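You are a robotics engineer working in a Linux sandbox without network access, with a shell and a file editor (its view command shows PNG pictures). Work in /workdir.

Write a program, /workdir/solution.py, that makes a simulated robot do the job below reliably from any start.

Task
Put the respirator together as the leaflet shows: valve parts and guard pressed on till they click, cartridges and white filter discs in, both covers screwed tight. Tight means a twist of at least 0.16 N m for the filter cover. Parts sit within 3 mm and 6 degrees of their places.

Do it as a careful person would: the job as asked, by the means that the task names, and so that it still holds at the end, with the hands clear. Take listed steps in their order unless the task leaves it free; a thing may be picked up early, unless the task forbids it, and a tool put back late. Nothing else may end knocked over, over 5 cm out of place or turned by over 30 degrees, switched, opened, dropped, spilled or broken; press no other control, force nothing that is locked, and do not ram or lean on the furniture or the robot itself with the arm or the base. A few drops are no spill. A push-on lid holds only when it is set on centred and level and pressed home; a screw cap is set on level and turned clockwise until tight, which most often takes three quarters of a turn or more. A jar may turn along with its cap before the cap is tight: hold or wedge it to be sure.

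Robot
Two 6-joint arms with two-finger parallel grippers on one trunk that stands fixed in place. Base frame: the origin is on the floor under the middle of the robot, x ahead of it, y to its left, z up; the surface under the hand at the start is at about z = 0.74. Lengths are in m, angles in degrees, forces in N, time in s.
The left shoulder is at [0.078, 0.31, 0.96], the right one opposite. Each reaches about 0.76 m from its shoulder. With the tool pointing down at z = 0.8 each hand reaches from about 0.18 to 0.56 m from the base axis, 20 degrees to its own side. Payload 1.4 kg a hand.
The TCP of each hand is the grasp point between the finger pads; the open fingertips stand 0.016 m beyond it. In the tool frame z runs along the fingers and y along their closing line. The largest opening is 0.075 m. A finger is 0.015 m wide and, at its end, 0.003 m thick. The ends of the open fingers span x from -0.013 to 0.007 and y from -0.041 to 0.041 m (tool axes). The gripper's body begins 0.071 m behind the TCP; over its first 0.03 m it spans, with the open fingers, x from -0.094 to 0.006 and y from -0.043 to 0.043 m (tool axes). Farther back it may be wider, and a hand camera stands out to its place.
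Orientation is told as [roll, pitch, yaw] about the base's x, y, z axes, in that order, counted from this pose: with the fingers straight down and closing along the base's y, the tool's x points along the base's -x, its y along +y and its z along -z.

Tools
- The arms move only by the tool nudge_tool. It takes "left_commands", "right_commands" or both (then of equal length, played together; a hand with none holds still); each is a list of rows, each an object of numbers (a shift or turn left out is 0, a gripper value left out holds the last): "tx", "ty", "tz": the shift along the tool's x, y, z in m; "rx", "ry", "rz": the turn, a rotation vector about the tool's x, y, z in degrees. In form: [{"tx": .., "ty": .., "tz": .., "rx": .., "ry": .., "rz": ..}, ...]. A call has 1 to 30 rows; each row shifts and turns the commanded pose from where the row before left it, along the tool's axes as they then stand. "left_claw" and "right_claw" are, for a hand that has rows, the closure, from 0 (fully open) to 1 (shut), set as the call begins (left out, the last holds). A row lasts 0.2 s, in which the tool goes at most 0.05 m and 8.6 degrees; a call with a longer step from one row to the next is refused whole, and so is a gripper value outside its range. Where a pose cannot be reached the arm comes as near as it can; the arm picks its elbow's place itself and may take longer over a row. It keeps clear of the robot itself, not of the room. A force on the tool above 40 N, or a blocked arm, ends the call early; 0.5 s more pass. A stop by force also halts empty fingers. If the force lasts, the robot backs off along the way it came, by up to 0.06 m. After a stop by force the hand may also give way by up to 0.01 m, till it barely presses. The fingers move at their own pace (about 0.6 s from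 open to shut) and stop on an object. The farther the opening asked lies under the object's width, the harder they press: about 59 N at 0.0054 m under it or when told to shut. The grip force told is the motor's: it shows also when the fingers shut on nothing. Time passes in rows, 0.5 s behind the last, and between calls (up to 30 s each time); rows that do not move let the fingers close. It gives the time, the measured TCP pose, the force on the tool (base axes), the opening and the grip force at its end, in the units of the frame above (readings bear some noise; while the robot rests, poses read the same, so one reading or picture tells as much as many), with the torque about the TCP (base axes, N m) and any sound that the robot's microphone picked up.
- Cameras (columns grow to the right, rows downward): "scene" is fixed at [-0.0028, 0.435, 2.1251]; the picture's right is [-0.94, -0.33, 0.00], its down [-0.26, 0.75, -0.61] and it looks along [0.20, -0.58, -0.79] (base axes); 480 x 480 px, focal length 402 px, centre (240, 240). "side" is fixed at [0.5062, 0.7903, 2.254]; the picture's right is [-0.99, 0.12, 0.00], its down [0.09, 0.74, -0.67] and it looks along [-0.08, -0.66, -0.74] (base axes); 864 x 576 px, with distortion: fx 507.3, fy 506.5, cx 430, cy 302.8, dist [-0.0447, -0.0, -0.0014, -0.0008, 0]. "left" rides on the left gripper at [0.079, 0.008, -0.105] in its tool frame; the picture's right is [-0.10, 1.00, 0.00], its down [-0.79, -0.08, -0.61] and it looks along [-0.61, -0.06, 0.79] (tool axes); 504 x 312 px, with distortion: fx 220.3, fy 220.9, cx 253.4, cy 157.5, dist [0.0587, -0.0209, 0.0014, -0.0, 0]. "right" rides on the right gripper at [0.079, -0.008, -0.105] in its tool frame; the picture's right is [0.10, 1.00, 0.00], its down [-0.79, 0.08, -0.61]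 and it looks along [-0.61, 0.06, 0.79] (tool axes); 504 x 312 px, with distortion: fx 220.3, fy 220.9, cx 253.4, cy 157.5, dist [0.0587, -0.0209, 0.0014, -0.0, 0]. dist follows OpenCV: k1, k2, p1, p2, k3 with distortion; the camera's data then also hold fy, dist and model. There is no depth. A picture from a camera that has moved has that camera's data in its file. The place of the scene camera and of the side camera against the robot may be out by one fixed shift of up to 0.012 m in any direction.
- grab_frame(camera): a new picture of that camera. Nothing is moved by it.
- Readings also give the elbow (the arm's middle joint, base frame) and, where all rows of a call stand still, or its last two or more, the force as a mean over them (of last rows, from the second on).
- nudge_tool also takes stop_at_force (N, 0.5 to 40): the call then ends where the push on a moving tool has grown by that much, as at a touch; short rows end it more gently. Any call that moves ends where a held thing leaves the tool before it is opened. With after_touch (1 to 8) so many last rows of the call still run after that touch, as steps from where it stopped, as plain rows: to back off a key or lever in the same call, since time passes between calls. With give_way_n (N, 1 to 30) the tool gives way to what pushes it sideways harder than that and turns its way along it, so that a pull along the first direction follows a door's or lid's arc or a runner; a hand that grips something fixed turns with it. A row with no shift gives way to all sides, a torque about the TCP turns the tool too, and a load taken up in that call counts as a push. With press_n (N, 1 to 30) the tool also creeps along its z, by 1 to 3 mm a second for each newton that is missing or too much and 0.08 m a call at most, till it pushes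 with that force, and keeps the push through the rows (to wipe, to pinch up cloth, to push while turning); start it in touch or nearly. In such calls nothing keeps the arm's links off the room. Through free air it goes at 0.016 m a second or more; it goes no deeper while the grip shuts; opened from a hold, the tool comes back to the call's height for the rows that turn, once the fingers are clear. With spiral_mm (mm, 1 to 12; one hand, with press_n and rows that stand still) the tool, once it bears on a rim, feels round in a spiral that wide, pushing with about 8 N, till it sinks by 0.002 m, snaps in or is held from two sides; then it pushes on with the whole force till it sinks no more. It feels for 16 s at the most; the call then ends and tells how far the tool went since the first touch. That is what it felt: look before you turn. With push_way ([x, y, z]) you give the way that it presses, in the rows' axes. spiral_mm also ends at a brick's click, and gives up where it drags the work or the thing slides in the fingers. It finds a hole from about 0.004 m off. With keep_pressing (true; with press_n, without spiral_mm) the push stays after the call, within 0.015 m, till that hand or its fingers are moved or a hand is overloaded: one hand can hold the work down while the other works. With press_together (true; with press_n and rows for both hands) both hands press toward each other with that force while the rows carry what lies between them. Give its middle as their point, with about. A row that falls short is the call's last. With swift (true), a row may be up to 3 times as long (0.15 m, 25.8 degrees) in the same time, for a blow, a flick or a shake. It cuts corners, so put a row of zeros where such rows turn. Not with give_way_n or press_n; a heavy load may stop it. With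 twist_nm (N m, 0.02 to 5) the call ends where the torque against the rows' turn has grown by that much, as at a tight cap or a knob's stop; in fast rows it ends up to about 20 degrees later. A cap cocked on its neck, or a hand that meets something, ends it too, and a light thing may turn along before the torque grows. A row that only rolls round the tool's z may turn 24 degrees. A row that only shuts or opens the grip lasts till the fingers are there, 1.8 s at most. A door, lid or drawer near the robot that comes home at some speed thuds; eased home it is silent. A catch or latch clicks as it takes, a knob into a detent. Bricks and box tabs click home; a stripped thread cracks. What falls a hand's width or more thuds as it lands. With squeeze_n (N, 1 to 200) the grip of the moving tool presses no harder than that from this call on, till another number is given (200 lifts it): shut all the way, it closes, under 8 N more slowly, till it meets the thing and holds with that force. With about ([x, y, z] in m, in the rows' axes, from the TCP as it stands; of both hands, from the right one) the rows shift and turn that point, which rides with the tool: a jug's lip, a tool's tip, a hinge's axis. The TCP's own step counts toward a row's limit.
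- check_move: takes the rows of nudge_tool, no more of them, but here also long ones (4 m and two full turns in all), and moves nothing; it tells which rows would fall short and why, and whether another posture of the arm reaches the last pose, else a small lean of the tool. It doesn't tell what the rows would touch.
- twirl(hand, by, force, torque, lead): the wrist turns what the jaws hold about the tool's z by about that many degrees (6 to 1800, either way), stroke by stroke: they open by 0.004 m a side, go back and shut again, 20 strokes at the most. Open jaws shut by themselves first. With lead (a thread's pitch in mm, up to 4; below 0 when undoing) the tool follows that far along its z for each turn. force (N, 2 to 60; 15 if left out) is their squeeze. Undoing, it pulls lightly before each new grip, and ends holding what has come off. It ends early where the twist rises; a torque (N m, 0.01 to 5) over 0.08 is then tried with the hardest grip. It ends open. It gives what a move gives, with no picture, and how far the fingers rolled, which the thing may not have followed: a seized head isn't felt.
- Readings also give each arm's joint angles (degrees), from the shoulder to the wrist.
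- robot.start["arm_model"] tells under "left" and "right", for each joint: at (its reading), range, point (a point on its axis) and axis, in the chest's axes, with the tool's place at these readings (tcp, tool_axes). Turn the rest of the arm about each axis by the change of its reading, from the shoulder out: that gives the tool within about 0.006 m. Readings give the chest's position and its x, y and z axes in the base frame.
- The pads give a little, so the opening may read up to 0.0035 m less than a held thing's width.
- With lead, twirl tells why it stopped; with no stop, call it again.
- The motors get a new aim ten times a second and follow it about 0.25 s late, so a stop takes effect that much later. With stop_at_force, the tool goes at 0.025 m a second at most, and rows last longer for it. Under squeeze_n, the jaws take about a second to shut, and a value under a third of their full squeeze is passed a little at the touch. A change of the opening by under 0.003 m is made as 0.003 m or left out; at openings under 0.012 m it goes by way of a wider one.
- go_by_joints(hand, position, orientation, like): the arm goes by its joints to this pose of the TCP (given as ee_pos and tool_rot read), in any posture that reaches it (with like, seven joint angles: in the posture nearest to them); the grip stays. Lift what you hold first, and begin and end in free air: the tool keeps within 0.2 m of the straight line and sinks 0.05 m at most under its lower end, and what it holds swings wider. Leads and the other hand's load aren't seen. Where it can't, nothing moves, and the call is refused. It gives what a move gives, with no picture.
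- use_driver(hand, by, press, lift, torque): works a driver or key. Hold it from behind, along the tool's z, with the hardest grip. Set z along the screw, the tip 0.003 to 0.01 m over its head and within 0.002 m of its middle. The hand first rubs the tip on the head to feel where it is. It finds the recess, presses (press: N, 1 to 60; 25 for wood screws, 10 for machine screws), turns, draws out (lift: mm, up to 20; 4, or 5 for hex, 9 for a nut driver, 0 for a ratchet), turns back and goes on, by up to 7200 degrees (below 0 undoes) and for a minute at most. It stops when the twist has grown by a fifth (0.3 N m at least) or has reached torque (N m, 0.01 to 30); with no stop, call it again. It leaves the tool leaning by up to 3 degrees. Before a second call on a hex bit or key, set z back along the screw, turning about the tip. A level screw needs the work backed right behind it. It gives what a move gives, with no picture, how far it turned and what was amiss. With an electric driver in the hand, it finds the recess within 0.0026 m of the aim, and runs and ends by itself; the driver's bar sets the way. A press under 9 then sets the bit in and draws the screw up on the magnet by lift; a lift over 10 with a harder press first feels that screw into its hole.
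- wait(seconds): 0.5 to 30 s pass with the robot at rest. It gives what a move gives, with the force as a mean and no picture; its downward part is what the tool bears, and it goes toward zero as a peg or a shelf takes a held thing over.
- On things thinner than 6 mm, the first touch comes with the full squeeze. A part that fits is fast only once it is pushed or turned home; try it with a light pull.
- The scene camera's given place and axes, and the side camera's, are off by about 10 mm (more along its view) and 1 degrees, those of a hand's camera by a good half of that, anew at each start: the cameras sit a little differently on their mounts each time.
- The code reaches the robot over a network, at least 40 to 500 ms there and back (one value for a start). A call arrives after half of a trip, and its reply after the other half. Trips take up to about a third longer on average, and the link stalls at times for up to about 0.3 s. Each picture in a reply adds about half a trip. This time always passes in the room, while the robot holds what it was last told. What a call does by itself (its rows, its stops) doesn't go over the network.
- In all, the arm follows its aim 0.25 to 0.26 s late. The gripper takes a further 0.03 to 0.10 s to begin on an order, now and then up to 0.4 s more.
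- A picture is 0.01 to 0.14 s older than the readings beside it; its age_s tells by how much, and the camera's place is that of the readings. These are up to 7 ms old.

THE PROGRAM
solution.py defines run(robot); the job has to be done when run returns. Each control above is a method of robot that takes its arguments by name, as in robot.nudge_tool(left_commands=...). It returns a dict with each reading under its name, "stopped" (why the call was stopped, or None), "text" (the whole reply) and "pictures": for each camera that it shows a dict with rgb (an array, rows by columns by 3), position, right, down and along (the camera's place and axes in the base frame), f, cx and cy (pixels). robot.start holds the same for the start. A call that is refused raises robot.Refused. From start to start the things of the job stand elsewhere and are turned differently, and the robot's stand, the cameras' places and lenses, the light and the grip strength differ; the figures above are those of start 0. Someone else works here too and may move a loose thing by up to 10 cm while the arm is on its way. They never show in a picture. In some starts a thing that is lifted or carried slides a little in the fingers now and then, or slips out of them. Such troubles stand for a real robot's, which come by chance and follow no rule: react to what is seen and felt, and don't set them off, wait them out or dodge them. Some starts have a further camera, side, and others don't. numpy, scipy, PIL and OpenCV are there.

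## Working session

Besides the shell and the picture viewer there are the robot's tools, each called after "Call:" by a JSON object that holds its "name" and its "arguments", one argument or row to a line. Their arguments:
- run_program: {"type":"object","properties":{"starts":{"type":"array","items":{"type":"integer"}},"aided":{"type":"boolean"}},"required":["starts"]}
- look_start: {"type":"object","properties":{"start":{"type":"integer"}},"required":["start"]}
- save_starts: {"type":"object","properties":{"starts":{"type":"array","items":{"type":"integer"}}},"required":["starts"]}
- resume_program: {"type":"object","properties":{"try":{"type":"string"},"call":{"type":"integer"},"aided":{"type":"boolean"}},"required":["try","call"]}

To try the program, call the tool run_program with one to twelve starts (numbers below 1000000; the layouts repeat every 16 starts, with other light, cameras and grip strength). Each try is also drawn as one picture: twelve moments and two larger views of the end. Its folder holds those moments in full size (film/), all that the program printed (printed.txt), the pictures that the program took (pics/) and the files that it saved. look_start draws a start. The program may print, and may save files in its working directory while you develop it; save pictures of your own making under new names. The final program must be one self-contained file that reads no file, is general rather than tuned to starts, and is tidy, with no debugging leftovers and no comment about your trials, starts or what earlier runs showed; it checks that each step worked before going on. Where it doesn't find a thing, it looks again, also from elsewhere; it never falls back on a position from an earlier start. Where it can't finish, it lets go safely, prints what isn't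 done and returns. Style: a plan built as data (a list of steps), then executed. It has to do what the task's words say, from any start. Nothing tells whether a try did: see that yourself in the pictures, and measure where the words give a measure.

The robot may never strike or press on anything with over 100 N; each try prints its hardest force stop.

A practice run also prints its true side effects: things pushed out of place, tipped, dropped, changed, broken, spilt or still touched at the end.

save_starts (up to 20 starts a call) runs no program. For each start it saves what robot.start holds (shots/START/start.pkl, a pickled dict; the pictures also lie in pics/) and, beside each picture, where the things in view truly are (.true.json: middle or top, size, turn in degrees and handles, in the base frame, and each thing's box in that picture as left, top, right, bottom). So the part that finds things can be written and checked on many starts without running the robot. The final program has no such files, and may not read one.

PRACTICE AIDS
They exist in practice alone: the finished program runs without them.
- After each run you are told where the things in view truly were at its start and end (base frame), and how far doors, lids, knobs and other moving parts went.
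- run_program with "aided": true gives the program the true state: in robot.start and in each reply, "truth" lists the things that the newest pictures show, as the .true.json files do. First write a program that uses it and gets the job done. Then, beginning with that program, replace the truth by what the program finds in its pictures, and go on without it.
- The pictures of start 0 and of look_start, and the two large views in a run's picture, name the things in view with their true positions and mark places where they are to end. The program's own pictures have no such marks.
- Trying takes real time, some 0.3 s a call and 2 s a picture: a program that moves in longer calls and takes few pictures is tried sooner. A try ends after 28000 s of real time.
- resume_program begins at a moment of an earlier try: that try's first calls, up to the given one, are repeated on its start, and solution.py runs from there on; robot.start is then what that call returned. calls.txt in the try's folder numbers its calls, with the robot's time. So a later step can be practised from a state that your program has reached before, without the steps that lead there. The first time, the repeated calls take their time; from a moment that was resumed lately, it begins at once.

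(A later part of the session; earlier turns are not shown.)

```bash
cd /workdir && cat src/g_scene.py src/h_plan.py
```

```text
# ---------------------------------------------------------------- keeping track of the scene

INVENTORY = ("facepiece", "cover", "cover", "cartridge", "cartridge", "white", "white",
             "blue", "blue", "orange", "guard", "seat")
# Places to look from: x, y toward the hand's own side, z, heading toward that side and lean in degrees.
LOOKOUTS = ((0.24, 0.30, 0.94, 0, 0), (0.24, 0.10, 0.95, 0, 0), (0.36, 0.05, 0.95, -15, 6),
            (0.46, 0.10, 0.94, -10, 20), (0.50, 0.32, 0.93, 0, 20), (0.37, 0.31, 0.94, 12, 8))
PARK = (0.24, 0.42, 0.98, 0, 0)


def lookout(hand, x, y, z, heading, lean):
    return Pose([x, y * SIDE[hand], z], tool_axes(heading * DEG * SIDE[hand], lean * DEG))


def cells(points):
    """The map cells under these points."""
    i, j = np.rint((points[..., :2] - GRID[0, 0]) / CELL).astype(int).T
    return np.clip(i, 0, len(GRID_X) - 1), np.clip(j, 0, len(GRID_Y) - 1)


class Scene:
    """The robot with its two arms, and what it knows of the things before it."""

    def __init__(self, robot):
        self.robot, self.reply = robot, robot.start
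        self.clicks = self.pops = 0     # how often a push fit was heard to go home, and to come undone
        self.belief = Belief()
        self.arms = {hand: Arm(self, hand) for hand in HANDS}
        self.parts = [Part(self.belief, kind) for kind in INVENTORY]
        self.face = self.parts[0]
        self.board = self.ground = self.view = self.face_stood = None

    def call(self, name, **arguments):
        self.reply = getattr(self.robot, name)(**arguments)
        heard = str(self.reply.get("heard"))
        self.clicks, self.pops = self.clicks + ("snap" in heard or "click" in heard), self.pops + ("pop" in heard)
        for hand, arm in self.arms.items():
            arm.tool.moved_to(inverse(hand, read_pose(self.reply, hand))[0])
            arm.tool.opening = arm.reading("gripper_width")
        return self.reply

    @property
    def covers(self):
        """The covers that are on the facepiece."""
        return [part for part in self.parts if part.kind == "cover" and part.site]

    def fitted(self, site):
        """The parts at a site, from the lowest up."""
        return sorted((part for part in self.parts if part.site == site), key=lambda part: part.local.t[2] + HEIGHT[part.kind])

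    def look(self, arm, search=False):
        """Takes a picture and measures the parts in it; with search, it also seeks those that are missing.
        Tells for each part whether it showed, or None if it was out of sight."""
        picture = self.robot.grab_frame(camera=arm.hand)["pictures"][arm.hand]
        view = self.view = View(arm.tool, picture, [each.tool for each in self.arms.values()])
        view.mask_hands()
        if search and not arm.held and arm.tool.opening > 0.025:
            view.measure_fingers()
        shown = dict.fromkeys(self.parts)
        from_above = view.eye.t[2] > BOARD_Z + HEIGHT["facepiece"] + 0.01
        for _ in range(2):
            for part in sorted(self.belief.parts if from_above else self.covers, key=lambda part: part.site is None):
                if not part.firm and not shown[part]:
                    shown[part] = view.measure(part)
        if [shown[cover] for cover in self.covers] == [True, True]:
            shown[self.face] = True
        for part in self.belief.parts:
            if shown[part]:
                part.seen, part.missed = part.seen + 1, 0
            elif shown[part] is False:
                part.missed += 1
        if search:
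            self.search(view, shown)
        return shown

    def search(self, view, shown):
        overhead = Overhead(view)
        for kind in dict.fromkeys(INVENTORY):
            wanted = [part for part in self.parts if part.kind == kind and part.parent is None
                      and not shown[part] and (part.missed or part.seen < 2)]
            if not wanted:
                continue
            places = overhead.facepiece_places(self.tops()) if kind == "facepiece" else overhead.places(kind)
            for pose in places:
                part = min(wanted, key=lambda part: norm(part.pose.t - pose.t) if part.seen else 0.15, default=None)
                if part and self.try_at(view, part, pose, shown):
                    shown[part] = True
                    wanted.remove(part)
            for part in wanted:
                if part.missed > min(part.seen, 2):
                    part.seen = 0

    def tops(self):
        """What shows at each site of the facepiece, and at what height."""
        tops = {"port": ("port", PORT_AT[2] * MM)} | dict.fromkeys(CUPS, ("cup", CUP_AT[0][2] * MM))
        for site in SITES:
            for part in self.fitted(site):
                if part.kind != "blue":
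                    tops[site] = (part.kind, part.local.t[2])
        return tops

    def crowded(self, part, shown):
        """Whether another part stands where this one is thought to be."""
        for other in self.belief.parts:
            if other is not part and other.parent is None and not other.missed:
                room = 0.75 * (RADIUS[part.kind] + RADIUS[other.kind])
                if other.kind == part.kind and not shown[other]:
                    room += 0.04
                if norm((other.pose.t - part.pose.t)[:2]) < room:
                    return True
        return False

    def try_at(self, view, part, pose, shown):
        """Takes it that the part stands about at this pose if the picture bears that out."""
        before = self.belief.snapshot()
        part.seen, part.missed = 1, 0
        if part is self.face:
            part.restart(pose, doubt((40, 40, 0.4), (0.3, 0.3, 15)))
            found = (all(view.measure(cover, doubt(4, 2), 0.7) for cover in self.covers)
                     and view.measure(part, doubt(4, (2, 2, 4)), 0.55 if self.covers else 0.7))
        else:
            top, found = Pose(UP * HEIGHT[part.kind]), False
            view.found.pop(part, None)
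            for tilt in [(0, 0), *(10 * DEG * COMPASS[::2])]:
                part.restart(pose @ top @ Pose(R=rot([*tilt, 0])) @ top.inv(), doubt((40, 40, 5), (9, 9, 20)))
                found = (not self.crowded(part, shown) and view.measure(part, doubt(4, (8, 8, 20)), 0.84)
                         and not self.crowded(part, shown))
                if found or not any(tilt) and not 0.4 < np.mean(view.found.get(part, 0)) < 0.84:
                    break
        if not found:
            self.belief.restore(before)
        return found

    def level(self, part, z, surely=True):
        """Takes in that a part stands upright at this height; unless surely, only if the pictures agree."""
        upright = Pose([*part.pose.t[:2], z], turn_onto(part.pose.R[:, 2], UP) @ part.pose.R)
        rows = np.diag(1 / doubt(0.6, 0.4))[2:5]
        miss, spread = rows @ upright.step_to(part.pose), rows @ part.spread() @ rows.T
        if surely or (np.trace(spread) > 3 and miss @ np.linalg.solve(spread + 25 * np.eye(3), miss) < 12):
            self.belief.observe(part, None, upright, rows)

    def settle(self):
        """Parts that lie wholly on the board or the table are level with it."""
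        for part in self.belief.parts:
            under = self.ground[np.linalg.norm(GRID - part.pose.t[:2], axis=2) < RADIUS[part.kind] + 0.006]
            if part.parent is None and len(under) and np.ptp(under) < MM:
                self.level(part, under[0], surely=False)

    def park(self, arm):
        arm.travel(lookout(arm.hand, *PARK))

    def survey(self, parts, least=0):
        """Looks from one place after another, at least so many times, until these parts are well known."""
        views = []
        for x_off, y_off, z_off in ((0, 0, 0), (0.03, 0.07, -0.02), (-0.02, -0.05, -0.02)):
            spots = [(arm, lookout(hand, *spot).shifted([x_off, y_off * SIDE[hand], z_off]))
                     for hand, arm in self.arms.items() for spot in LOOKOUTS]
            if self.board:
                spots.sort(key=lambda spot: min(norm(spot[1].t + [0.08, 0, 0] - part.pose.t) for part in parts))
            for arm, pose in spots:
                if len(views) >= least and all(part.seen > 1 and not part.missed for part in parts):
                    return views
                self.park(self.arms[OTHER[arm.hand]])
                arm.travel(pose, opening=None if arm.held else FULL_OPENING * (pose.t[0] < 0.3))
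                self.look(arm, search=True)
                views.append(self.view)
        lost = [NAMES[part.kind] for part in parts if not part.seen]
        if lost:
            raise Trouble("cannot find the " + " or the ".join(lost))
        return views

    def terrain(self, without=()):
        """A height map of all that lies about."""
        heights = self.ground.copy()
        for part in self.belief.parts:
            if part not in without and part.parent not in without:
                near = np.linalg.norm(GRID - part.middle[:2], axis=2) < RADIUS[part.kind] + 0.01
                eye = part.pose.t + 20 * UP
                rays = np.insert(GRID[near] - eye[:2], 2, -20, axis=1)
                for lathe in SHAPES[part.kind]:
                    far = lathe.hit(part.pose.inv()(eye), rays @ part.pose.R)[0]
                    heights[near] = np.maximum(heights[near], eye[2] - 20 * far)
        for rim in self.face.pose(np.array(CUP_AT) * MM) if self.face not in without else ():
            cup = np.linalg.norm(GRID - rim[:2], axis=2) < 31.5 * MM
            heights[cup] = np.maximum(heights[cup], rim[2])
        return heights

# ---------------------------------------------------------------- choosing grips and places

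TIP = np.array([-1, 0, 10]) * MM    # the point between the pads that takes hold
FINGERTIPS = np.array([[5, 0, 15], [-7.5, 0, 14]]) * MM
# In mm: the width gripped, the gap beside each open finger, the heights of the fingertips and of the
# top over the foot. In degrees: the hand's lean, best and steepest for fitting. The squeeze in N.
# In mm over the board: the height of the foot clear of its site, where it enters the fit and where it sits;
# and how much higher it may seem to rest.
Handling = namedtuple("Handling", "width gap low top lean steepest squeeze above entry seated leeway", defaults=(0,) * 4)
HANDLING = {"facepiece": Handling(62, 6.5, 59, 97, 10, 45, 60),
            "seat": Handling(30, 8, 7, 22, 12, 22, 45, 61, 56.6, 52, 4),
            "orange": Handling(13, 7, 3, 12, 12, 25, 4, 78, 74, 67, 3),
            "guard": Handling(39, 8, 18, 33, 12, 22, 45, 75, 57, 50, 4),
            "blue": Handling(13, 7, 3, 12, 18, 28, 4, 70, 64, 54, 3.5),
            "cartridge": Handling(57, 7, 17, 26, 8, 20, 30, 83, 78, 66, 3),
            "white": Handling(56, 7, -1.5, 3, 10, 20, 6, 98, 93.5, 93.5, 2),
            "cover": Handling(69, 3, 12, 33, 8, 20, 30, 102, 78.5, 76, 1.7)}
TURNING = Handling(69, 3, 15, 33, 0, 10, 7)     # a cover that is being screwed on
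Grip = namedtuple("Grip", "cost arm part site how heading lean")
Strokes = namedtuple("Strokes", "score arm lean first last holder fork")
TURNING_Z, FORK_Z = 92 * MM, 91 * MM    # heights of the TIP over the board
STROKE_STEP, STROKE_STEPS = 6 * DEG, 27


def hand_cloud(hand, opening):
    """Points all over a hand, with some air round its body."""
    lumps = hand_hulls(hand, opening)
    padded = [lump + 6 * MM * np.sign(lump - lump.mean(0)) for lump in lumps[4:]]
    return np.vstack([filled(lump, 4) for lump in lumps[:4] + padded])


class Room:
    """Tells how near a hand comes to what lies about."""

    def __init__(self, heights):
        self.layers = np.array([cv2.dilate(heights, cv2.getStructuringElement(cv2.MORPH_ELLIPSE, (size, size)))
                                for size in (3, 5, 7, 11)])

    def cost(self, points):
        i, j = cells(points)
        return (np.inf, 4, 1.5, 0.5, 0)[(self.layers[:, i, j] < points[:, 2]).all(1).sum()]


def grip_pose(grip, up=0.0):
    """The hand's pose for a grip, or so many mm short of it."""
    axes, pose = tool_axes(grip.heading, grip.lean * DEG), grip.part.pose
    dip = -((FINGERTIPS - TIP) @ axes.T)[:, 2].min()
    foot = Pose(pose(SITES.get(grip.site, 0 * UP)), turn_onto(UP, pose.R[:, 2]))
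    along = min(up, grip.how.top - grip.how.low + 6)
    return (foot @ Pose(UP * ((grip.how.low + along) * MM + dip) - axes @ TIP, axes)).shifted(UP * (up - along) * MM)


def holding(arm, in_hand, point, turn=0.0, tilt=0.0):
    """The hand's pose that has a held part upright with its foot at a point; the hand heads straight out
    from its arm but for 'turn'. With tilt, hand and part lean so much less."""
    axis = in_hand.R[:, 2]
    axes = tool_axes(arm.bearing(point) + turn, np.arctan2(-axis[0], -axis[2]))
    axes = turn_onto(axes @ axis, UP) @ axes
    axes = rot(axes[:, 1] * tilt) @ axes
    return Pose(point - axes @ in_hand.t, axes)


def grips(scene, part, site=None, how=None):
    """All ways to take a part, or the facepiece by one of its sites. Squeezed along its length or width,
    the facepiece would give and spring the valve parts, so it is only gripped across a diagonal."""
    how = how or HANDLING[part.kind]
    room = Room(scene.terrain(without=() if site else (part,)))
    found = []
    for arm in scene.arms.values():
        cloud = hand_cloud(arm.hand, (how.width + 2 * how.gap) * MM)
        centre = part.pose(SITES.get(site, 0 * UP))
        turns = np.arange(-100, 101, 10)
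        if site:
            diagonals = (np.arctan2(*part.pose.R[1::-1, 0]) - arm.bearing(centre)) / DEG % 90 + np.arange(-225, 136, 90)
            turns = [turn + aside for turn, aside in product(diagonals, (-9, 0, 9)) if abs(turn + aside) < 110]
        for turn, more in product(turns, range(-30, 51, 4)) if arm.distance(centre) < 0.72 else ():
            grip = Grip(0, arm, part, site, how, arm.bearing(centre) + turn * DEG, how.lean + more + 2)
            if not -18 < grip.lean < 62:
                continue
            poses = grip_pose(grip), grip_pose(grip, how.top - how.low + 6)
            slack = min(map(arm.slack, poses))
            if slack > 2:
                near = max(room.cost(pose(cloud) + UP * max(1.5 - how.low, 0) * MM) for pose in poses)
                cost = abs(grip.lean - how.lean) / 8 + abs(turn) / 60 + near + max(5 - slack, 0) / 3
                found += [grip._replace(cost=cost)] * bool(np.isfinite(near))
    return sorted(found, key=lambda grip: grip.cost)


def first_clear(options, what):
    """The first of these (grip, ...) that the robot's own body is not in the way of."""
    for option in options[:40]:
        if option[0].arm.clears_body(grip_pose(option[0])):
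            return option
    raise Trouble("no way to take the " + what)


def serves(scene, arm, in_hand, how, site):
    """By how many degrees an arm reaches a site with a part held so."""
    return min(arm.slack(holding(arm, in_hand, scene.face.pose(SITES[site] + UP * z * MM)))
               for z in (how.seated, how.above + 8))


def choose_grip(scene, parts, sites):
    """The best grip on one of these parts and the site for it; no site if it has to be taken anew on the way."""
    options = []
    for part in parts:
        slacks = {}
        for grip in grips(scene, part):
            options.append((grip._replace(cost=grip.cost + 20), None))
            for site in sites if 0 <= grip.lean <= grip.how.steepest else ():
                key = grip.arm, grip.lean, site
                if key not in slacks:
                    slacks[key] = serves(scene, grip.arm, grip_pose(grip).inv() @ part.pose, grip.how, site)
                if slacks[key] > 2:
                    stretch = grip.arm.distance(scene.face.pose(SITES[site]))
                    options.append((grip._replace(cost=grip.cost + 15 * stretch + max(5 - slacks[key], 0) / 2), site))
    return first_clear(sorted(options, key=lambda option: option[0].cost), NAMES[parts[0].kind])


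def distance_map(blocked):
    return cv2.distanceTransform(np.uint8(~blocked), cv2.DIST_L2, 5) * CELL


def choose_rest(scene, arm, taker):
    """Where on the board a hand can put its part down for 'taker' to have it within easy reach: the arguments
    of holding()."""
    part, heights = arm.held, scene.terrain(without=(arm.held,))
    places = GRID[::5, ::5].reshape(-1, 2)
    flat = distance_map(np.abs(scene.ground - BOARD_Z) > MM)[cells(places)] - RADIUS[part.kind]
    free = distance_map(heights > STAND_Z + MM)[cells(places)] - RADIUS[part.kind]
    costs = (np.abs(taker.distance(places) - 0.36) + 0.1 * np.linalg.norm(places - part.pose.t[:2], axis=1)
             + 2 * np.maximum(0.05 - free, 0) + np.maximum(0.33 - places[:, 0], 0))
    good = (flat > 0.008) & (free > 0.015)
    room, cloud = Room(heights), hand_cloud(arm.hand, arm.release)
    for tilt in np.array([0, 10, 20, 30]) * DEG:
        for place, turn in product(places[good][np.argsort(costs[good])[:150]], np.array([0, 35, -35]) * DEG):
            point = np.r_[place, BOARD_Z + RADIUS[part.kind] * np.sin(tilt)]
            pose = holding(arm, part.local, point, turn, tilt)
            if arm.slack(pose) > 3 and room.cost(pose(cloud) + 4 * MM * UP) == 0 and arm.clears_body(pose):
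                return point, turn, tilt
    raise Trouble("no place to put the " + NAMES[part.kind])


def strain(scene, places, turn, sites):
    """How far the arms have to stretch for these sites with the facepiece at each of these places."""
    left, right = ([arm.distance(places + (turn @ SITES[site])[:2]) for site in sites] for arm in scene.arms.values())
    if sites == PORT:
        return np.minimum(left[0], right[0]) - 0.035
    askew = (turn @ rot(-6 * DEG * UP))[0, 0] ** 2      # the cups should stand side by side, one for each hand
    return np.minimum(np.maximum(left[0], right[1]), np.maximum(left[1], right[0])) + 0.14 * askew


def choose_shift(scene, sites, limit):
    """A grip on the facepiece and a better pose for it, unless the strain for these sites is under the limit."""
    face = scene.face
    now = strain(scene, face.pose.t[:2], face.pose.R, sites)
    if now < limit:
        return None
    heights = scene.terrain(without=(face,))
    places = GRID[::3, ::3][scene.ground[::3, ::3] == np.float32(BOARD_Z)]
    edge = distance_map(scene.ground < BOARD_Z - MM)
    fixed, loose = distance_map(scene.ground > BOARD_Z + MM), distance_map(heights > scene.ground + MM)
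    goals = []
    for angle in np.arange(-170, 181, 10) * DEG:
        turn, free = turn_onto(face.pose.R[:, 2], UP) @ face.pose.R @ rot(UP * angle), np.inf
        for centre, radius, foot in FOOTPRINT:
            under = cells(places + (turn @ centre)[:2] * MM)
            free = np.minimum(free, loose[under] - radius * MM - 0.018)
            if foot:
                free = np.minimum(free, np.minimum(fixed[under] - 0.008, edge[under] + 0.004) - radius * MM)
        stretch = strain(scene, places, turn, sites)
        costs = (np.maximum(stretch, 0.435) + 0.5 * np.maximum(0.015 - free, 0) + 0.008 * abs(angle)
                 + 0.02 * np.linalg.norm(places - face.pose.t[:2], axis=1) + np.maximum(0.37 - places[:, 0], 0))
        costs[(free < 0) | (stretch > now - 0.012)] = np.inf
        goals += [(costs[i], Pose([*places[i], BOARD_Z], turn)) for i in np.argsort(costs)[:1] if np.isfinite(costs[i])]
    covered = [cover.site for cover in scene.covers]
    how = HANDLING["facepiece"]._replace(width=69, gap=3, low=85, top=108) if len(covered) == 2 else HANDLING["facepiece"]
    ways = [grip for site in CUPS if goals and (len(covered) == 2 or site not in covered)
            for grip in grips(scene, face, site, how)]
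    room, options = Room(heights), []
    for (cost, goal), grip in product(sorted(goals, key=lambda goal: goal[0])[:14], sorted(ways, key=lambda way: way.cost)[:150]):
        pose = goal @ face.pose.inv() @ grip_pose(grip)
        if grip.arm.slack(pose) > 4 and room.cost(pose(hand_cloud(grip.arm.hand, FULL_OPENING))) == 0:
            options.append((grip._replace(cost=cost + 0.002 * grip.cost), goal, pose))
    for grip, goal, pose in sorted(options, key=lambda option: option[0].cost)[:40]:
        if grip.arm.clears_body(grip_pose(grip)) and grip.arm.clears_body(pose):
            return grip, goal
    return None


def at_site(scene, site, z, heading, lean):
    """The hand's pose with its TIP on the axis of a site."""
    axes = tool_axes(heading, lean * DEG)
    return Pose(scene.face.pose(SITES[site] + UP * z) - axes @ TIP, axes)


def fork_pose(scene, site, heading, lean, back=0.0):
    """The pose of a hand whose open fingers fork round the cover at a site, or so many mm short of it."""
    way = rot(UP * heading) @ [-1, 0, 0.3]
    return at_site(scene, site, FORK_Z, heading, lean).shifted(way * (8 + back) * MM)


def choose_strokes(scene, site):
    """How one hand turns the cover at a site while the other's open fingers fork round the other cover."""
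    far = CUPS[1 - CUPS.index(site)]
    centre = scene.face.pose(SITES[site])
    along = centre - scene.face.pose(SITES[far])
    hand = "left" if along[1] > 0 else "right"
    arm, holder = scene.arms[hand], scene.arms[OTHER[hand]]
    cloud, fork_cloud = (hand_cloud(each.hand, FULL_OPENING) for each in (arm, holder))
    room, options = Room(scene.terrain(without=(scene.face,))), []
    headings = arm.bearing(centre) + np.arange(17, -18, -1) * STROKE_STEP
    turning = {lean: [[at_site(scene, site, TURNING_Z + up * MM, heading, lean) for up in (0, 28)] for heading in headings]
               for lean in (0, 4, 8, 12)}
    reached = {lean: [min(map(arm.slack, poses)) > 2 and room.cost(poses[0](cloud)) == 0 for poses in turning[lean]]
               for lean in turning}
    for fork_lean, aside in product((76, 70, 64, 58), (0, 15, -15, 30, -30, 45, -45)):
        fork_heading = np.arctan2(along[1], along[0]) + aside * DEG
        path = [fork_pose(scene, far, fork_heading, fork_lean, back) for back in (0, 30, 60)]
        if min(map(holder.slack, path)) < 3 or max(room.cost(pose(fork_cloud)) for pose in path) > 0:
            continue
        tree = cKDTree(path[0](fork_cloud))
        for lean in turning:
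            free = [ok and tree.query(np.vstack([pose(cloud) for pose in poses]), distance_upper_bound=0.014)[0].min() > 0.014
                    for ok, poses in zip(reached[lean], turning[lean])]
            for first, count in product(range(len(free)), range(5, STROKE_STEPS + 1)):
                if sum(free[first:first + count + 1]) > count:
                    ends = headings[first], headings[first + count]
                    score = 6 * count - 2 * lean - 0.7 * abs(aside) - 0.1 * abs(np.mean(ends) - headings.mean()) / DEG
                    options.append(Strokes(score, arm, lean, *ends, holder, (far, fork_heading, fork_lean)))
    return max(options, key=lambda strokes: strokes.score, default=None)
```

```bash
cd /workdir && cat src/i_job.py
```

```text
# ---------------------------------------------------------------- handling the parts

CREEP = doubt(0.4, 0.4)                         # how a held part may shift between two looks
SLIDE = doubt((1, 1, 0.15), (0.2, 0.2, 1))      # how the facepiece may slide when it is touched
PRESS_FORCES = (9, 14, 19, 24, 28, 32, 35, 38)
CLICKING = ("seat", "orange", "guard", "blue")
# Where to try a part that does not go in: so many mm outward from the arm, and to the left.
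TRIALS = ((0, 0), (0, 0), (-1.1, 0), (1.1, 0), (0, 1.3), (0, -1.3), (-1.6, 1.5), (-1.6, -1.5), (1.6, 1.5), (1.6, -1.5))
THREAD, PITCH = 720 * DEG, 3 * MM
TIGHT_TWIST = 0.3                               # N m, well over the 0.16 asked for
TIGHT_HEIGHT = 69.5                             # mm, of the foot of a cover that is screwed home


def watch(scene, arm, *parts):
    """Looks how the held part sits, and whether these others are still about where they were thought to be."""
    if arm.held:
        arm.held.loosen(CREEP)
    shown = scene.look(arm)
    for part in parts + (arm.held,):
        found = scene.view.found.get(part)
        if found is None or shown[part] is None or shown[part] and found.mean() > 0.66:
            continue
        before = scene.belief.snapshot()
        if part is arm.held:
            part.loosen(doubt(3, 8))
        else:
            (part.parent or part).loosen(doubt((4, 4, 0.3), (0.3, 0.3, 5)))
        if not scene.view.measure(part, least=0.58, count=1.15 * found.sum()):
            scene.belief.restore(before)
            if part is arm.held and not shown[part]:
                continue
            if found.mean() < 0.4 and not shown[part]:
                raise Trouble(f"the {NAMES[part.kind]} has moved")
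        part.missed = 0


def take_aim(scene, arm, thing, aim, point, within):
    """Looks and turns the wrist by turns, until the shoulder alone would swing a point of the hand to the aim."""
    for _ in range(4):
        watch(scene, arm, thing)
        if arm.line_up(aim(), point, within):
            return


def come_round(scene, grip):
    """From just above a part, comes down round it and grips it. Fingers that land on it go up and try anew."""
    arm, part, how = grip.arm, grip.part, grip.how
    clear = how.top - how.low
    for _ in range(3):
        arm.trim(grip_pose(grip, clear + 5), TIP, 1.5 * MM, 3 * MM, tries=4)
        take_aim(scene, arm, part, lambda: grip_pose(grip, clear - 1), TIP, min(how.gap / 4, 1.2) * MM)
        arm.sink(grip_pose(grip, clear - 2), TIP)
        for up in np.linspace(clear - 2, 0, int((clear - 2) / 8) + 2)[1:]:
            if arm.trim(grip_pose(grip, up), TIP, MM, (3 if up else 1.2) * MM, tries=3 if up else 5)[2] < -4 * MM:
                break
        watch(scene, arm, part)
        if norm(arm.miss(grip_pose(grip), TIP)) < 3.5 * MM:
            arm.send(still=9, opening=0, squeeze_n=how.squeeze)
            if not 0.35 * how.width < arm.tool.opening / MM < how.width + 4:
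                raise Trouble("the grip missed")
            return
    raise Trouble("the fingers do not get round the " + NAMES[part.kind])


def take(scene, grip):
    """Goes to a part, grips it and lifts it."""
    arm, part, how = grip.arm, grip.part, grip.how
    scene.park(scene.arms[OTHER[arm.hand]])
    arm.release = min((how.width + 2 * how.gap) * MM, FULL_OPENING)
    arm.travel(grip_pose(grip), opening=arm.release)
    watch(scene, arm, part)
    for up, pace in ((35, 1), (8, 0.3)):
        arm.line(arm.raised(grip_pose(grip, how.top - how.low + up), 0), pace=pace)
        watch(scene, arm, part)
    come_round(scene, grip)
    part.hand_to(arm.tool)
    part.loosen(doubt((0.7, 1.5, 0.7), 3 if how.width < 35 else 1))
    arm.held, part.site = part, None
    watch(scene, arm)
    arm.rise(arm.tool.pose.t[2] + 0.055, pace=0.4)
    watch(scene, arm)


def let_go(scene, arm, opening, onto):
    arm.relax()
    part, arm.held, arm.release = arm.held, None, opening
    part.hand_to(onto)
    arm.send(still=5, opening=opening)


def put_down(scene, arm, pose, z=HOVER_Z):
    """Sets the held part down on the board, with the hand at this pose."""
    part, inward = arm.held, np.r_[arm.pivot - pose.t[:2], 0] / arm.distance(pose.t)
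    pose = max((pose.shifted(inward * way * MM) for way in range(0, 21, 4)),
               key=lambda each: min(arm.slack(each.shifted(12 * MM * UP)), 1))
    arm.travel(pose, z, pace=0.6)
    watch(scene, arm)
    arm.line(pose.shifted(12 * MM * UP), pace=0.5)
    watch(scene, arm)
    for up in (5, 0, -3):
        arm.trim(pose.shifted(up * MM * UP), TIP, 1.5 * MM, tries=3)
    let_go(scene, arm, arm.release, None)
    part.loosen(doubt(3, 12 if abs(part.pose.R[2, 2]) < 0.99 else 4))
    scene.level(part, BOARD_Z)
    arm.rise()
    watch(scene, arm, part)


def unload(scene, arm, taker):
    """Frees a hand: the facepiece goes back to its place, another part to where 'taker' reaches it."""
    if arm.held is scene.face:
        put_down(scene, arm, scene.face_stood @ scene.face.local.inv(), arm.tool.pose.t[2])
    else:
        put_down(scene, arm, holding(arm, arm.held.local, *choose_rest(scene, arm, taker)))


def make_handy(scene, sites, limit):
    """Moves the facepiece to where the arms reach these sites with ease."""
    for _ in range(3):
        shift = choose_shift(scene, sites, limit)
        if not shift:
            return
        grip, goal = shift
        scene.face_stood = scene.face.pose
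        take(scene, grip)
        put_down(scene, grip.arm, goal @ scene.face.local.inv(), grip.arm.tool.pose.t[2])


def place_on(scene, part, site):
    """How far a part is off the axis of a site, and the height of its foot, in mm."""
    off = (part.against(scene.face)[0].t - SITES[site]) / MM
    return norm(off[:2]), off[2]


def lower_in(scene, arm, site):
    """Brings the held part over a site and lowers it until it rests there."""
    part, face = arm.held, scene.face
    how = HANDLING[part.kind]
    near, inside = min(how.above, how.entry + 5), max(how.entry - 3, how.seated - 1)

    def at(z, aside=(0, 0)):
        point = face.pose(SITES[site] + UP * z * MM)
        return holding(arm, part.local, point + rot(UP * arm.bearing(point)) @ [*aside, 0] * MM)

    def descend(start, end, aside=(0, 0)):
        for z in np.linspace(start, end, int(np.ceil((start - end) / 5)) + 1)[1:]:
            miss = arm.trim(at(z, aside), part.local.t, 0.7 * MM, (2 if z > how.seated else 1) * MM, tries=3)
            watch(scene, arm, face)
            if miss[2] < -3 * MM:
                return

    arm.travel(at(how.above))
    watch(scene, arm, face)
    for up, pace in ((20, 1), (6, 0.25)):
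        arm.line(arm.raised(at(how.above + up), 0), pace=pace)
        watch(scene, arm, face)
    if part.missed > 2:
        raise Trouble(f"the {NAMES[part.kind]} has slipped")
    if how.above > near:
        arm.trim(at(how.above + 1), part.local.t, over=2.5 * MM)
        watch(scene, arm, face)
        descend(how.above, near + 4)
    for aside in TRIALS:
        arm.trim(at(near, aside), part.local.t, 2 * MM, 2.5 * MM, tries=4)
        take_aim(scene, arm, face, lambda: at(how.entry, aside), part.local.t, 0.45 * MM)
        arm.sink(at(inside), part.local.t)
        watch(scene, arm, face)
        if part.kind == "white":
            return
        if place_on(scene, part, site)[1] < how.entry - 1:
            descend(max(inside, how.seated), how.seated)
        for command in [arm.pushing(arm.tool.q, part.local.t, -force * UP) for force in (3, 5)]:
            arm.send_exactly(command)
        face.loosen(0.4 * SLIDE)
        watch(scene, arm, face)
        if place_on(scene, part, site)[1] < how.seated + how.leeway:
            return
        arm.relax()
    raise Trouble(f"the {NAMES[part.kind]} does not go into its place")


def press_home(scene, arm, site):
    """Pushes harder and harder until it clicks. The push slants toward the facepiece's middle, lest it tip."""
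    part, clicks = arm.held, scene.clicks
    if HANDLING[part.kind].squeeze < 20:
        arm.send(still=5, opening=0, squeeze_n=20)
    q, start = arm.tool.q, arm.tool.pose.t
    way = -UP - 0.2 * scene.face.pose.R @ SITES[site] / norm(SITES[site]) * (site in CUPS)
    force = 5
    for more in PRESS_FORCES:
        stop = arm.send([arm.pushing(q, part.local.t, way * each) for each in np.linspace(force, more, 4)[1:]],
                        still=3, may_stop=True)
        force = more * (not stop)
        if stop or scene.clicks > clicks or norm(arm.tool.pose.t - start) > 0.025:
            break
    if force:
        arm.send([arm.pushing(q, part.local.t, way * each) for each in np.linspace(force, 0, 6)[1:]], still=2, may_stop=True)
    scene.face.loosen(3 * SLIDE)
    if scene.clicks == clicks:
        raise Trouble(f"the {NAMES[part.kind]} did not click")


def sweep(arm, start, centre, angle, push=0, step=STROKE_STEP, **options):
    """Turns the hand from a pose about the upright through a point, pushing down with so many N."""
    q, lag, commands = arm.tool.q, 0, []
    for part in np.linspace(0, angle, int(np.ceil(abs(angle) / step - 0.01)) + 1)[1:]:
        turn = rot(UP * part)
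        before, q = q, arm.tool.joints_for(Pose(centre + turn @ (start.t - centre), turn @ start.R))[0]
        lag = np.clip(lag + 2 * (q - before), -JOINT_LAG, JOINT_LAG)
        commands.append(arm.pushing(q + lag, TIP, -push * UP))
    return arm.send(commands, still=2, pace=1.12, **options)


def catch_thread(scene, arm, site):
    """An easy grip lets the cover settle level; after a first little turn it stays on."""
    cover = arm.held
    arm.send(still=4, opening=0, squeeze_n=TURNING.squeeze)
    cover.loosen(doubt(0.7, 2))
    watch(scene, arm, scene.face)
    cover.turned = 44 * DEG
    sweep(arm, arm.tool.pose, cover.pose.t, -cover.turned, push=4, step=4 * DEG)
    scene.face.loosen(doubt((2, 2, 0.15), (0.2, 0.2, 3)))


def disown(part, why):
    """Takes it that a part only lies loose on the facepiece."""
    part.hand_to(None)
    part.loosen(doubt(4, 6))
    part.site = None
    raise Trouble(f"the {NAMES[part.kind]} {why}")


def leave_on(scene, arm, site):
    """Lets go of the part at a site and checks that it sits there."""
    part, face = arm.held, scene.face
    how = HANDLING[part.kind]
    let_go(scene, arm, min((how.width + 10) * MM, FULL_OPENING), face)
    seated = Pose(SITES[site] + UP * how.seated * MM, turn_onto(part.local.R[:, 2], UP) @ part.local.R)
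    part.restart(seated, doubt((3, 3, 0.4) if part.kind == "white" else (0.6, 0.6, 3), 2), face)
    face.loosen(SLIDE)
    part.site, part.missed = site, 0
    watch(scene, arm, face)
    arm.rise()
    watch(scene, arm, face)
    off, height = place_on(scene, part, site)
    if part.kind in CLICKING:
        part.restart(seated, doubt(0, 0), face)
    elif part.missed > 1 or off > 2.4 or height > how.seated + how.leeway:
        disown(part, "does not sit in its place")
    elif part.kind == "cover":
        part.restart(seated, doubt((0.2, 0.2, 0.7), 0.2), face)
    else:
        part.restart(Pose([*part.local.t[:2], seated.t[2]]), doubt(0, 0), face)
    part.firm = part.kind != "cover"


def fit(scene, step):
    """Fits one part of a kind, or at least brings it nearer to that."""
    free = [site for site in step.sites if all(part.kind != step.kind for part in scene.fitted(site))]
    arm = next((arm for arm in scene.arms.values() if arm.held), None)
    if arm and arm.held is scene.face:
        return unload(scene, arm, arm)
    scene.survey([part for part in scene.parts if not part.site and not (arm and part is arm.held)
                  and (part.seen or part.kind in (step.kind, "facepiece"))])
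    if not arm:
        scene.settle()
        make_handy(scene, step.sites, 0.5 if any(part.kind == "white" and part.site for part in scene.parts) else 0.468)
        grip = choose_grip(scene, [part for part in scene.parts if part.kind == step.kind and not part.site], free)[0]
        take(scene, grip)
        arm = grip.arm
    part, how = arm.held, HANDLING[arm.held.kind]
    axis = part.local.R[:, 2]
    handy = (part.kind == step.kind and part.missed < 3 and abs(axis[1]) < 0.2
             and -3 < np.arctan2(-axis[0], -axis[2]) / DEG < how.steepest + 5)
    sites = [site for site in free if handy and serves(scene, arm, part.local, how, site) > 0]
    if not sites:
        places = np.array([scene.face.pose(SITES[site]) for site in free])
        return unload(scene, arm, min(scene.arms.values(), key=lambda each: each.distance(places).min()))
    site = min(sites, key=lambda site: arm.distance(scene.face.pose(SITES[site])))
    scene.park(scene.arms[OTHER[arm.hand]])
    lower_in(scene, arm, site)
    if step.finish:
        step.finish(scene, arm, site)
    leave_on(scene, arm, site)


def leave_fork(scene, holder):
    """Draws a hand that lies low and flat back before it rises."""
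    pose = holder.tool.pose
    if pose.R[2, 2] > -0.75 and pose.t[2] < HOVER_Z - 0.03 and not holder.held:
        back = -pose.R[:, 2] * [1, 1, 0]
        holder.send([Pose(0.05 * back / norm(back) + 0.015 * UP) @ holder.command], pace=0.3, may_stop=True)


def set_fork(scene, holder, fork, cover):
    """Slides a hand's open fingers round a cover from the side, without gripping it."""
    holder.release = FULL_OPENING
    holder.travel(fork_pose(scene, *fork, 60), opening=FULL_OPENING)
    for back, pace in ((60, 0.7), (30, 0.4), (12, 0.2), (0, 0.2)):
        holder.line(fork_pose(scene, *fork, back), pace=pace)
        if back:
            watch(scene, holder, cover)
        holder.line_up(fork_pose(scene, *fork, back), TIP, 0.8 * MM, holder.tool.pose.R[:, 1:2].T)
    if norm(holder.miss(fork_pose(scene, *fork), TIP)) > 12 * MM:
        raise Trouble("the fork does not get round the cover")


def steady(holder):
    """Closes the fork lightly, so that the facepiece does not rock, and its white discs hop, when the other
    hand lets go."""
    holder.send(still=5, opening=0, squeeze_n=2, may_stop=True)


def stroke(scene, strokes, cover, other, undo=False):
    """Grips a cover, turns it, lets go and rises. Returns the angle, and how often the twist ended it."""
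    arm, holder, face = strokes.arm, strokes.holder, scene.face
    first, last = (strokes.last, strokes.first) if undo else (strokes.first, strokes.last)
    grip = Grip(0, arm, cover, None, TURNING, first, strokes.lean)
    ready = grip_pose(grip, TURNING.top - TURNING.low + 9)
    back = rotvec(arm.tool.pose.R @ ready.R.T)[2]
    if abs(back) > 10 * DEG:
        turn, centre = rot(UP * back), ready(TIP)
        sweep(arm, Pose(centre + turn @ (ready.t - centre), turn @ ready.R), centre, -back, step=8 * DEG)
    else:
        arm.line(ready, pace=0.4)
    watch(scene, arm, cover)
    come_round(scene, grip)
    hard = undo or cover.turned + first - last > THREAD - 20 * DEG
    if hard:
        arm.send(still=4, opening=0, squeeze_n=30)
        holder.send(still=3, opening=FULL_OPENING)      # a closed fork would undo the other cover
    start, gripped, forked = arm.tool.pose, cover.against(arm.tool)[0], other.against(holder.tool)[0]
    angle, stops, turn, step = 0, 0, last - first, STROKE_STEP
    while stops < 2 and abs(turn) > 15 * DEG:
        stop = sweep(arm, arm.tool.pose, arm.tool.pose(gripped.t), turn, 4, step, may_stop=True,
                     **{} if undo else {"twist_nm": TIGHT_TWIST})
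        arm.relax()
        angle = -rotvec(arm.tool.pose.R @ start.R.T)[2]
        if "torque" not in str(stop):
            stops = 0
            break
        stops, turn, step = stops + 1, max(last - first + angle, -30 * DEG), 2 * DEG
    cover.turned += angle
    cover.loosen(doubt((0, 0, abs(angle) / (2 * np.pi) * PITCH / MM), 0))
    face.loosen(doubt((8, 8, 0.5), (0.5, 0.5, 6)))
    scene.belief.observe(cover, arm.tool, gripped, np.eye(6)[:2] / MM)
    scene.belief.observe(other, holder.tool, forked, np.eye(6)[1:2] / (4 * MM))
    if hard:
        steady(holder)
    arm.send(still=4, opening=FULL_OPENING)
    clear = arm.tool.pose
    for up in (8, 16, 25):
        arm.trim(clear.shifted(UP * up * MM), TIP, 2 * MM, 4 * MM, tries=2)
    return angle, stops


def tighten(scene, step):
    """Screws a cover on, stroke by stroke, while the other hand keeps the facepiece from turning along."""
    for arm in scene.arms.values():
        if arm.held:
            unload(scene, arm, arm)
    scene.survey([scene.face] + scene.covers)
    plans = [(choose_strokes(scene, cover.site), cover) for cover in scene.covers if not cover.tight]
    if not any(plan[0] for plan in plans):
        make_handy(scene, CUPS, 0.44)
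        raise Trouble("the facepiece had to be moved for the hands to get at the cover")
    strokes, cover = min((plan for plan in plans if plan[0]), key=lambda plan: plan[0].score)
    arm, holder, other = strokes.arm, strokes.holder, next(each for each in scene.covers if each is not cover)
    scene.park(holder)
    arm.release = FULL_OPENING
    arm.travel(at_site(scene, cover.site, TURNING_Z, strokes.first, strokes.lean), opening=FULL_OPENING)
    watch(scene, arm, cover, other)
    set_fork(scene, holder, strokes.fork, other)
    steady(holder)
    stops = 0
    while stops < 2:
        if cover.turned > THREAD + 400 * DEG:
            disown(cover, "has not caught its thread")
        angle, stopped = stroke(scene, strokes, cover, other)
        if not stopped and angle < 15 * DEG:
            raise Trouble("the hand does not turn")
        stops = stopped and stopped + stops * (angle < 25 * DEG)
    watch(scene, arm, cover)
    if place_on(scene, cover, cover.site)[1] > TIGHT_HEIGHT + 3.5:
        for _ in range(int(cover.turned / (strokes.first - strokes.last)) + 2):
            stroke(scene, strokes, cover, other, undo=True)
        disown(cover, "was cocked")
    cover.restart(Pose(SITES[cover.site] + UP * TIGHT_HEIGHT * MM), doubt((0.2, 0.2, 0.7), 0.2), scene.face)
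    cover.tight = True
    arm.rise()
    holder.send(still=4, opening=FULL_OPENING)
    scene.level(scene.face, BOARD_Z)
    leave_fork(scene, holder)
    scene.park(holder)


def recover(scene):
    """Brings both hands into free air, holding only what they still have."""
    scene.face.loosen(3 * SLIDE)
    for arm in sorted(scene.arms.values(), key=lambda arm: arm.tool.pose.R[2, 2]):
        part = arm.held
        if part and arm.tool.opening < 0.3 * HANDLING[part.kind].width * MM:
            part.hand_to(None)
            arm.held, part.seen = None, 0
        if not arm.held and arm.tool.pose.t[2] < HOVER_Z - 0.012:
            arm.send(still=5, opening=arm.release, may_stop=True)
        leave_fork(scene, arm)
        arm.rise()


# ---------------------------------------------------------------- the job

def find(scene, step):
    scene.board, scene.ground = find_furniture(scene.survey([scene.face], least=2 * len(LOOKOUTS)))
    scene.survey(scene.parts)


def done(scene, step):
    if step.skill is find:
        return scene.board is not None
    fitted = [part for part in scene.parts if part.kind == step.kind and part.site]
    return sum(part.tight or step.skill is fit for part in fitted) >= step.count


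Step = namedtuple("Step", "text skill kind sites count finish", defaults=(None,) * 4)
PLAN = [
    Step("find the facepiece and the parts", find),
    Step("press the valve seat into the small port", fit, "seat", PORT, 1, press_home),
    Step("press the orange disc onto the seat's pin", fit, "orange", PORT, 1, press_home),
    Step("press the guard on", fit, "guard", PORT, 1, press_home),
    Step("press a blue disc onto the pin in one cup", fit, "blue", CUPS, 1, press_home),
    Step("press a blue disc onto the pin in the other cup", fit, "blue", CUPS, 2, press_home),
    Step("put one cartridge in", fit, "cartridge", CUPS, 1),
    Step("put the other cartridge in", fit, "cartridge", CUPS, 2),
    Step("lay a white disc on one cartridge", fit, "white", CUPS, 1),
    Step("lay a white disc on the other cartridge", fit, "white", CUPS, 2),
    Step("set one cover on", fit, "cover", CUPS, 1, catch_thread),
    Step("set the other cover on", fit, "cover", CUPS, 2, catch_thread),
    Step("screw one cover tight", tighten, "cover", CUPS, 1),
    Step("screw the other cover tight", tighten, "cover", CUPS, 2),
]
TRIES = 8


def attempt(scene, text, skill, *arguments):
    try:
        skill(scene, *arguments)
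    except (Trouble, scene.robot.Refused) as trouble:
        print(f"{text}: {trouble}")
        return False
    return True


def run(robot):
    scene, tries = Scene(robot), dict.fromkeys(PLAN, 0)
    while True:
        step = next((step for step in PLAN if not done(scene, step)), None)
        if step is None or tries[step] == TRIES:
            break
        tries[step] += 1
        if not attempt(scene, step.text, step.skill, step):
            any(attempt(scene, "get clear", recover) for _ in range(3))
    for arm in scene.arms.values():
        for _ in range(3):
            if arm.held:
                attempt(scene, "put down what is in hand", unload, arm, arm)
        attempt(scene, "draw back", Scene.park, arm)
    left = [step.text for step in PLAN if not done(scene, step)]
    if scene.pops:
        left.append("keep the valve parts clicked in (one was heard to pop)")
    print("Not done: " + "; ".join(left) if left else "The respirator is put together.")
```

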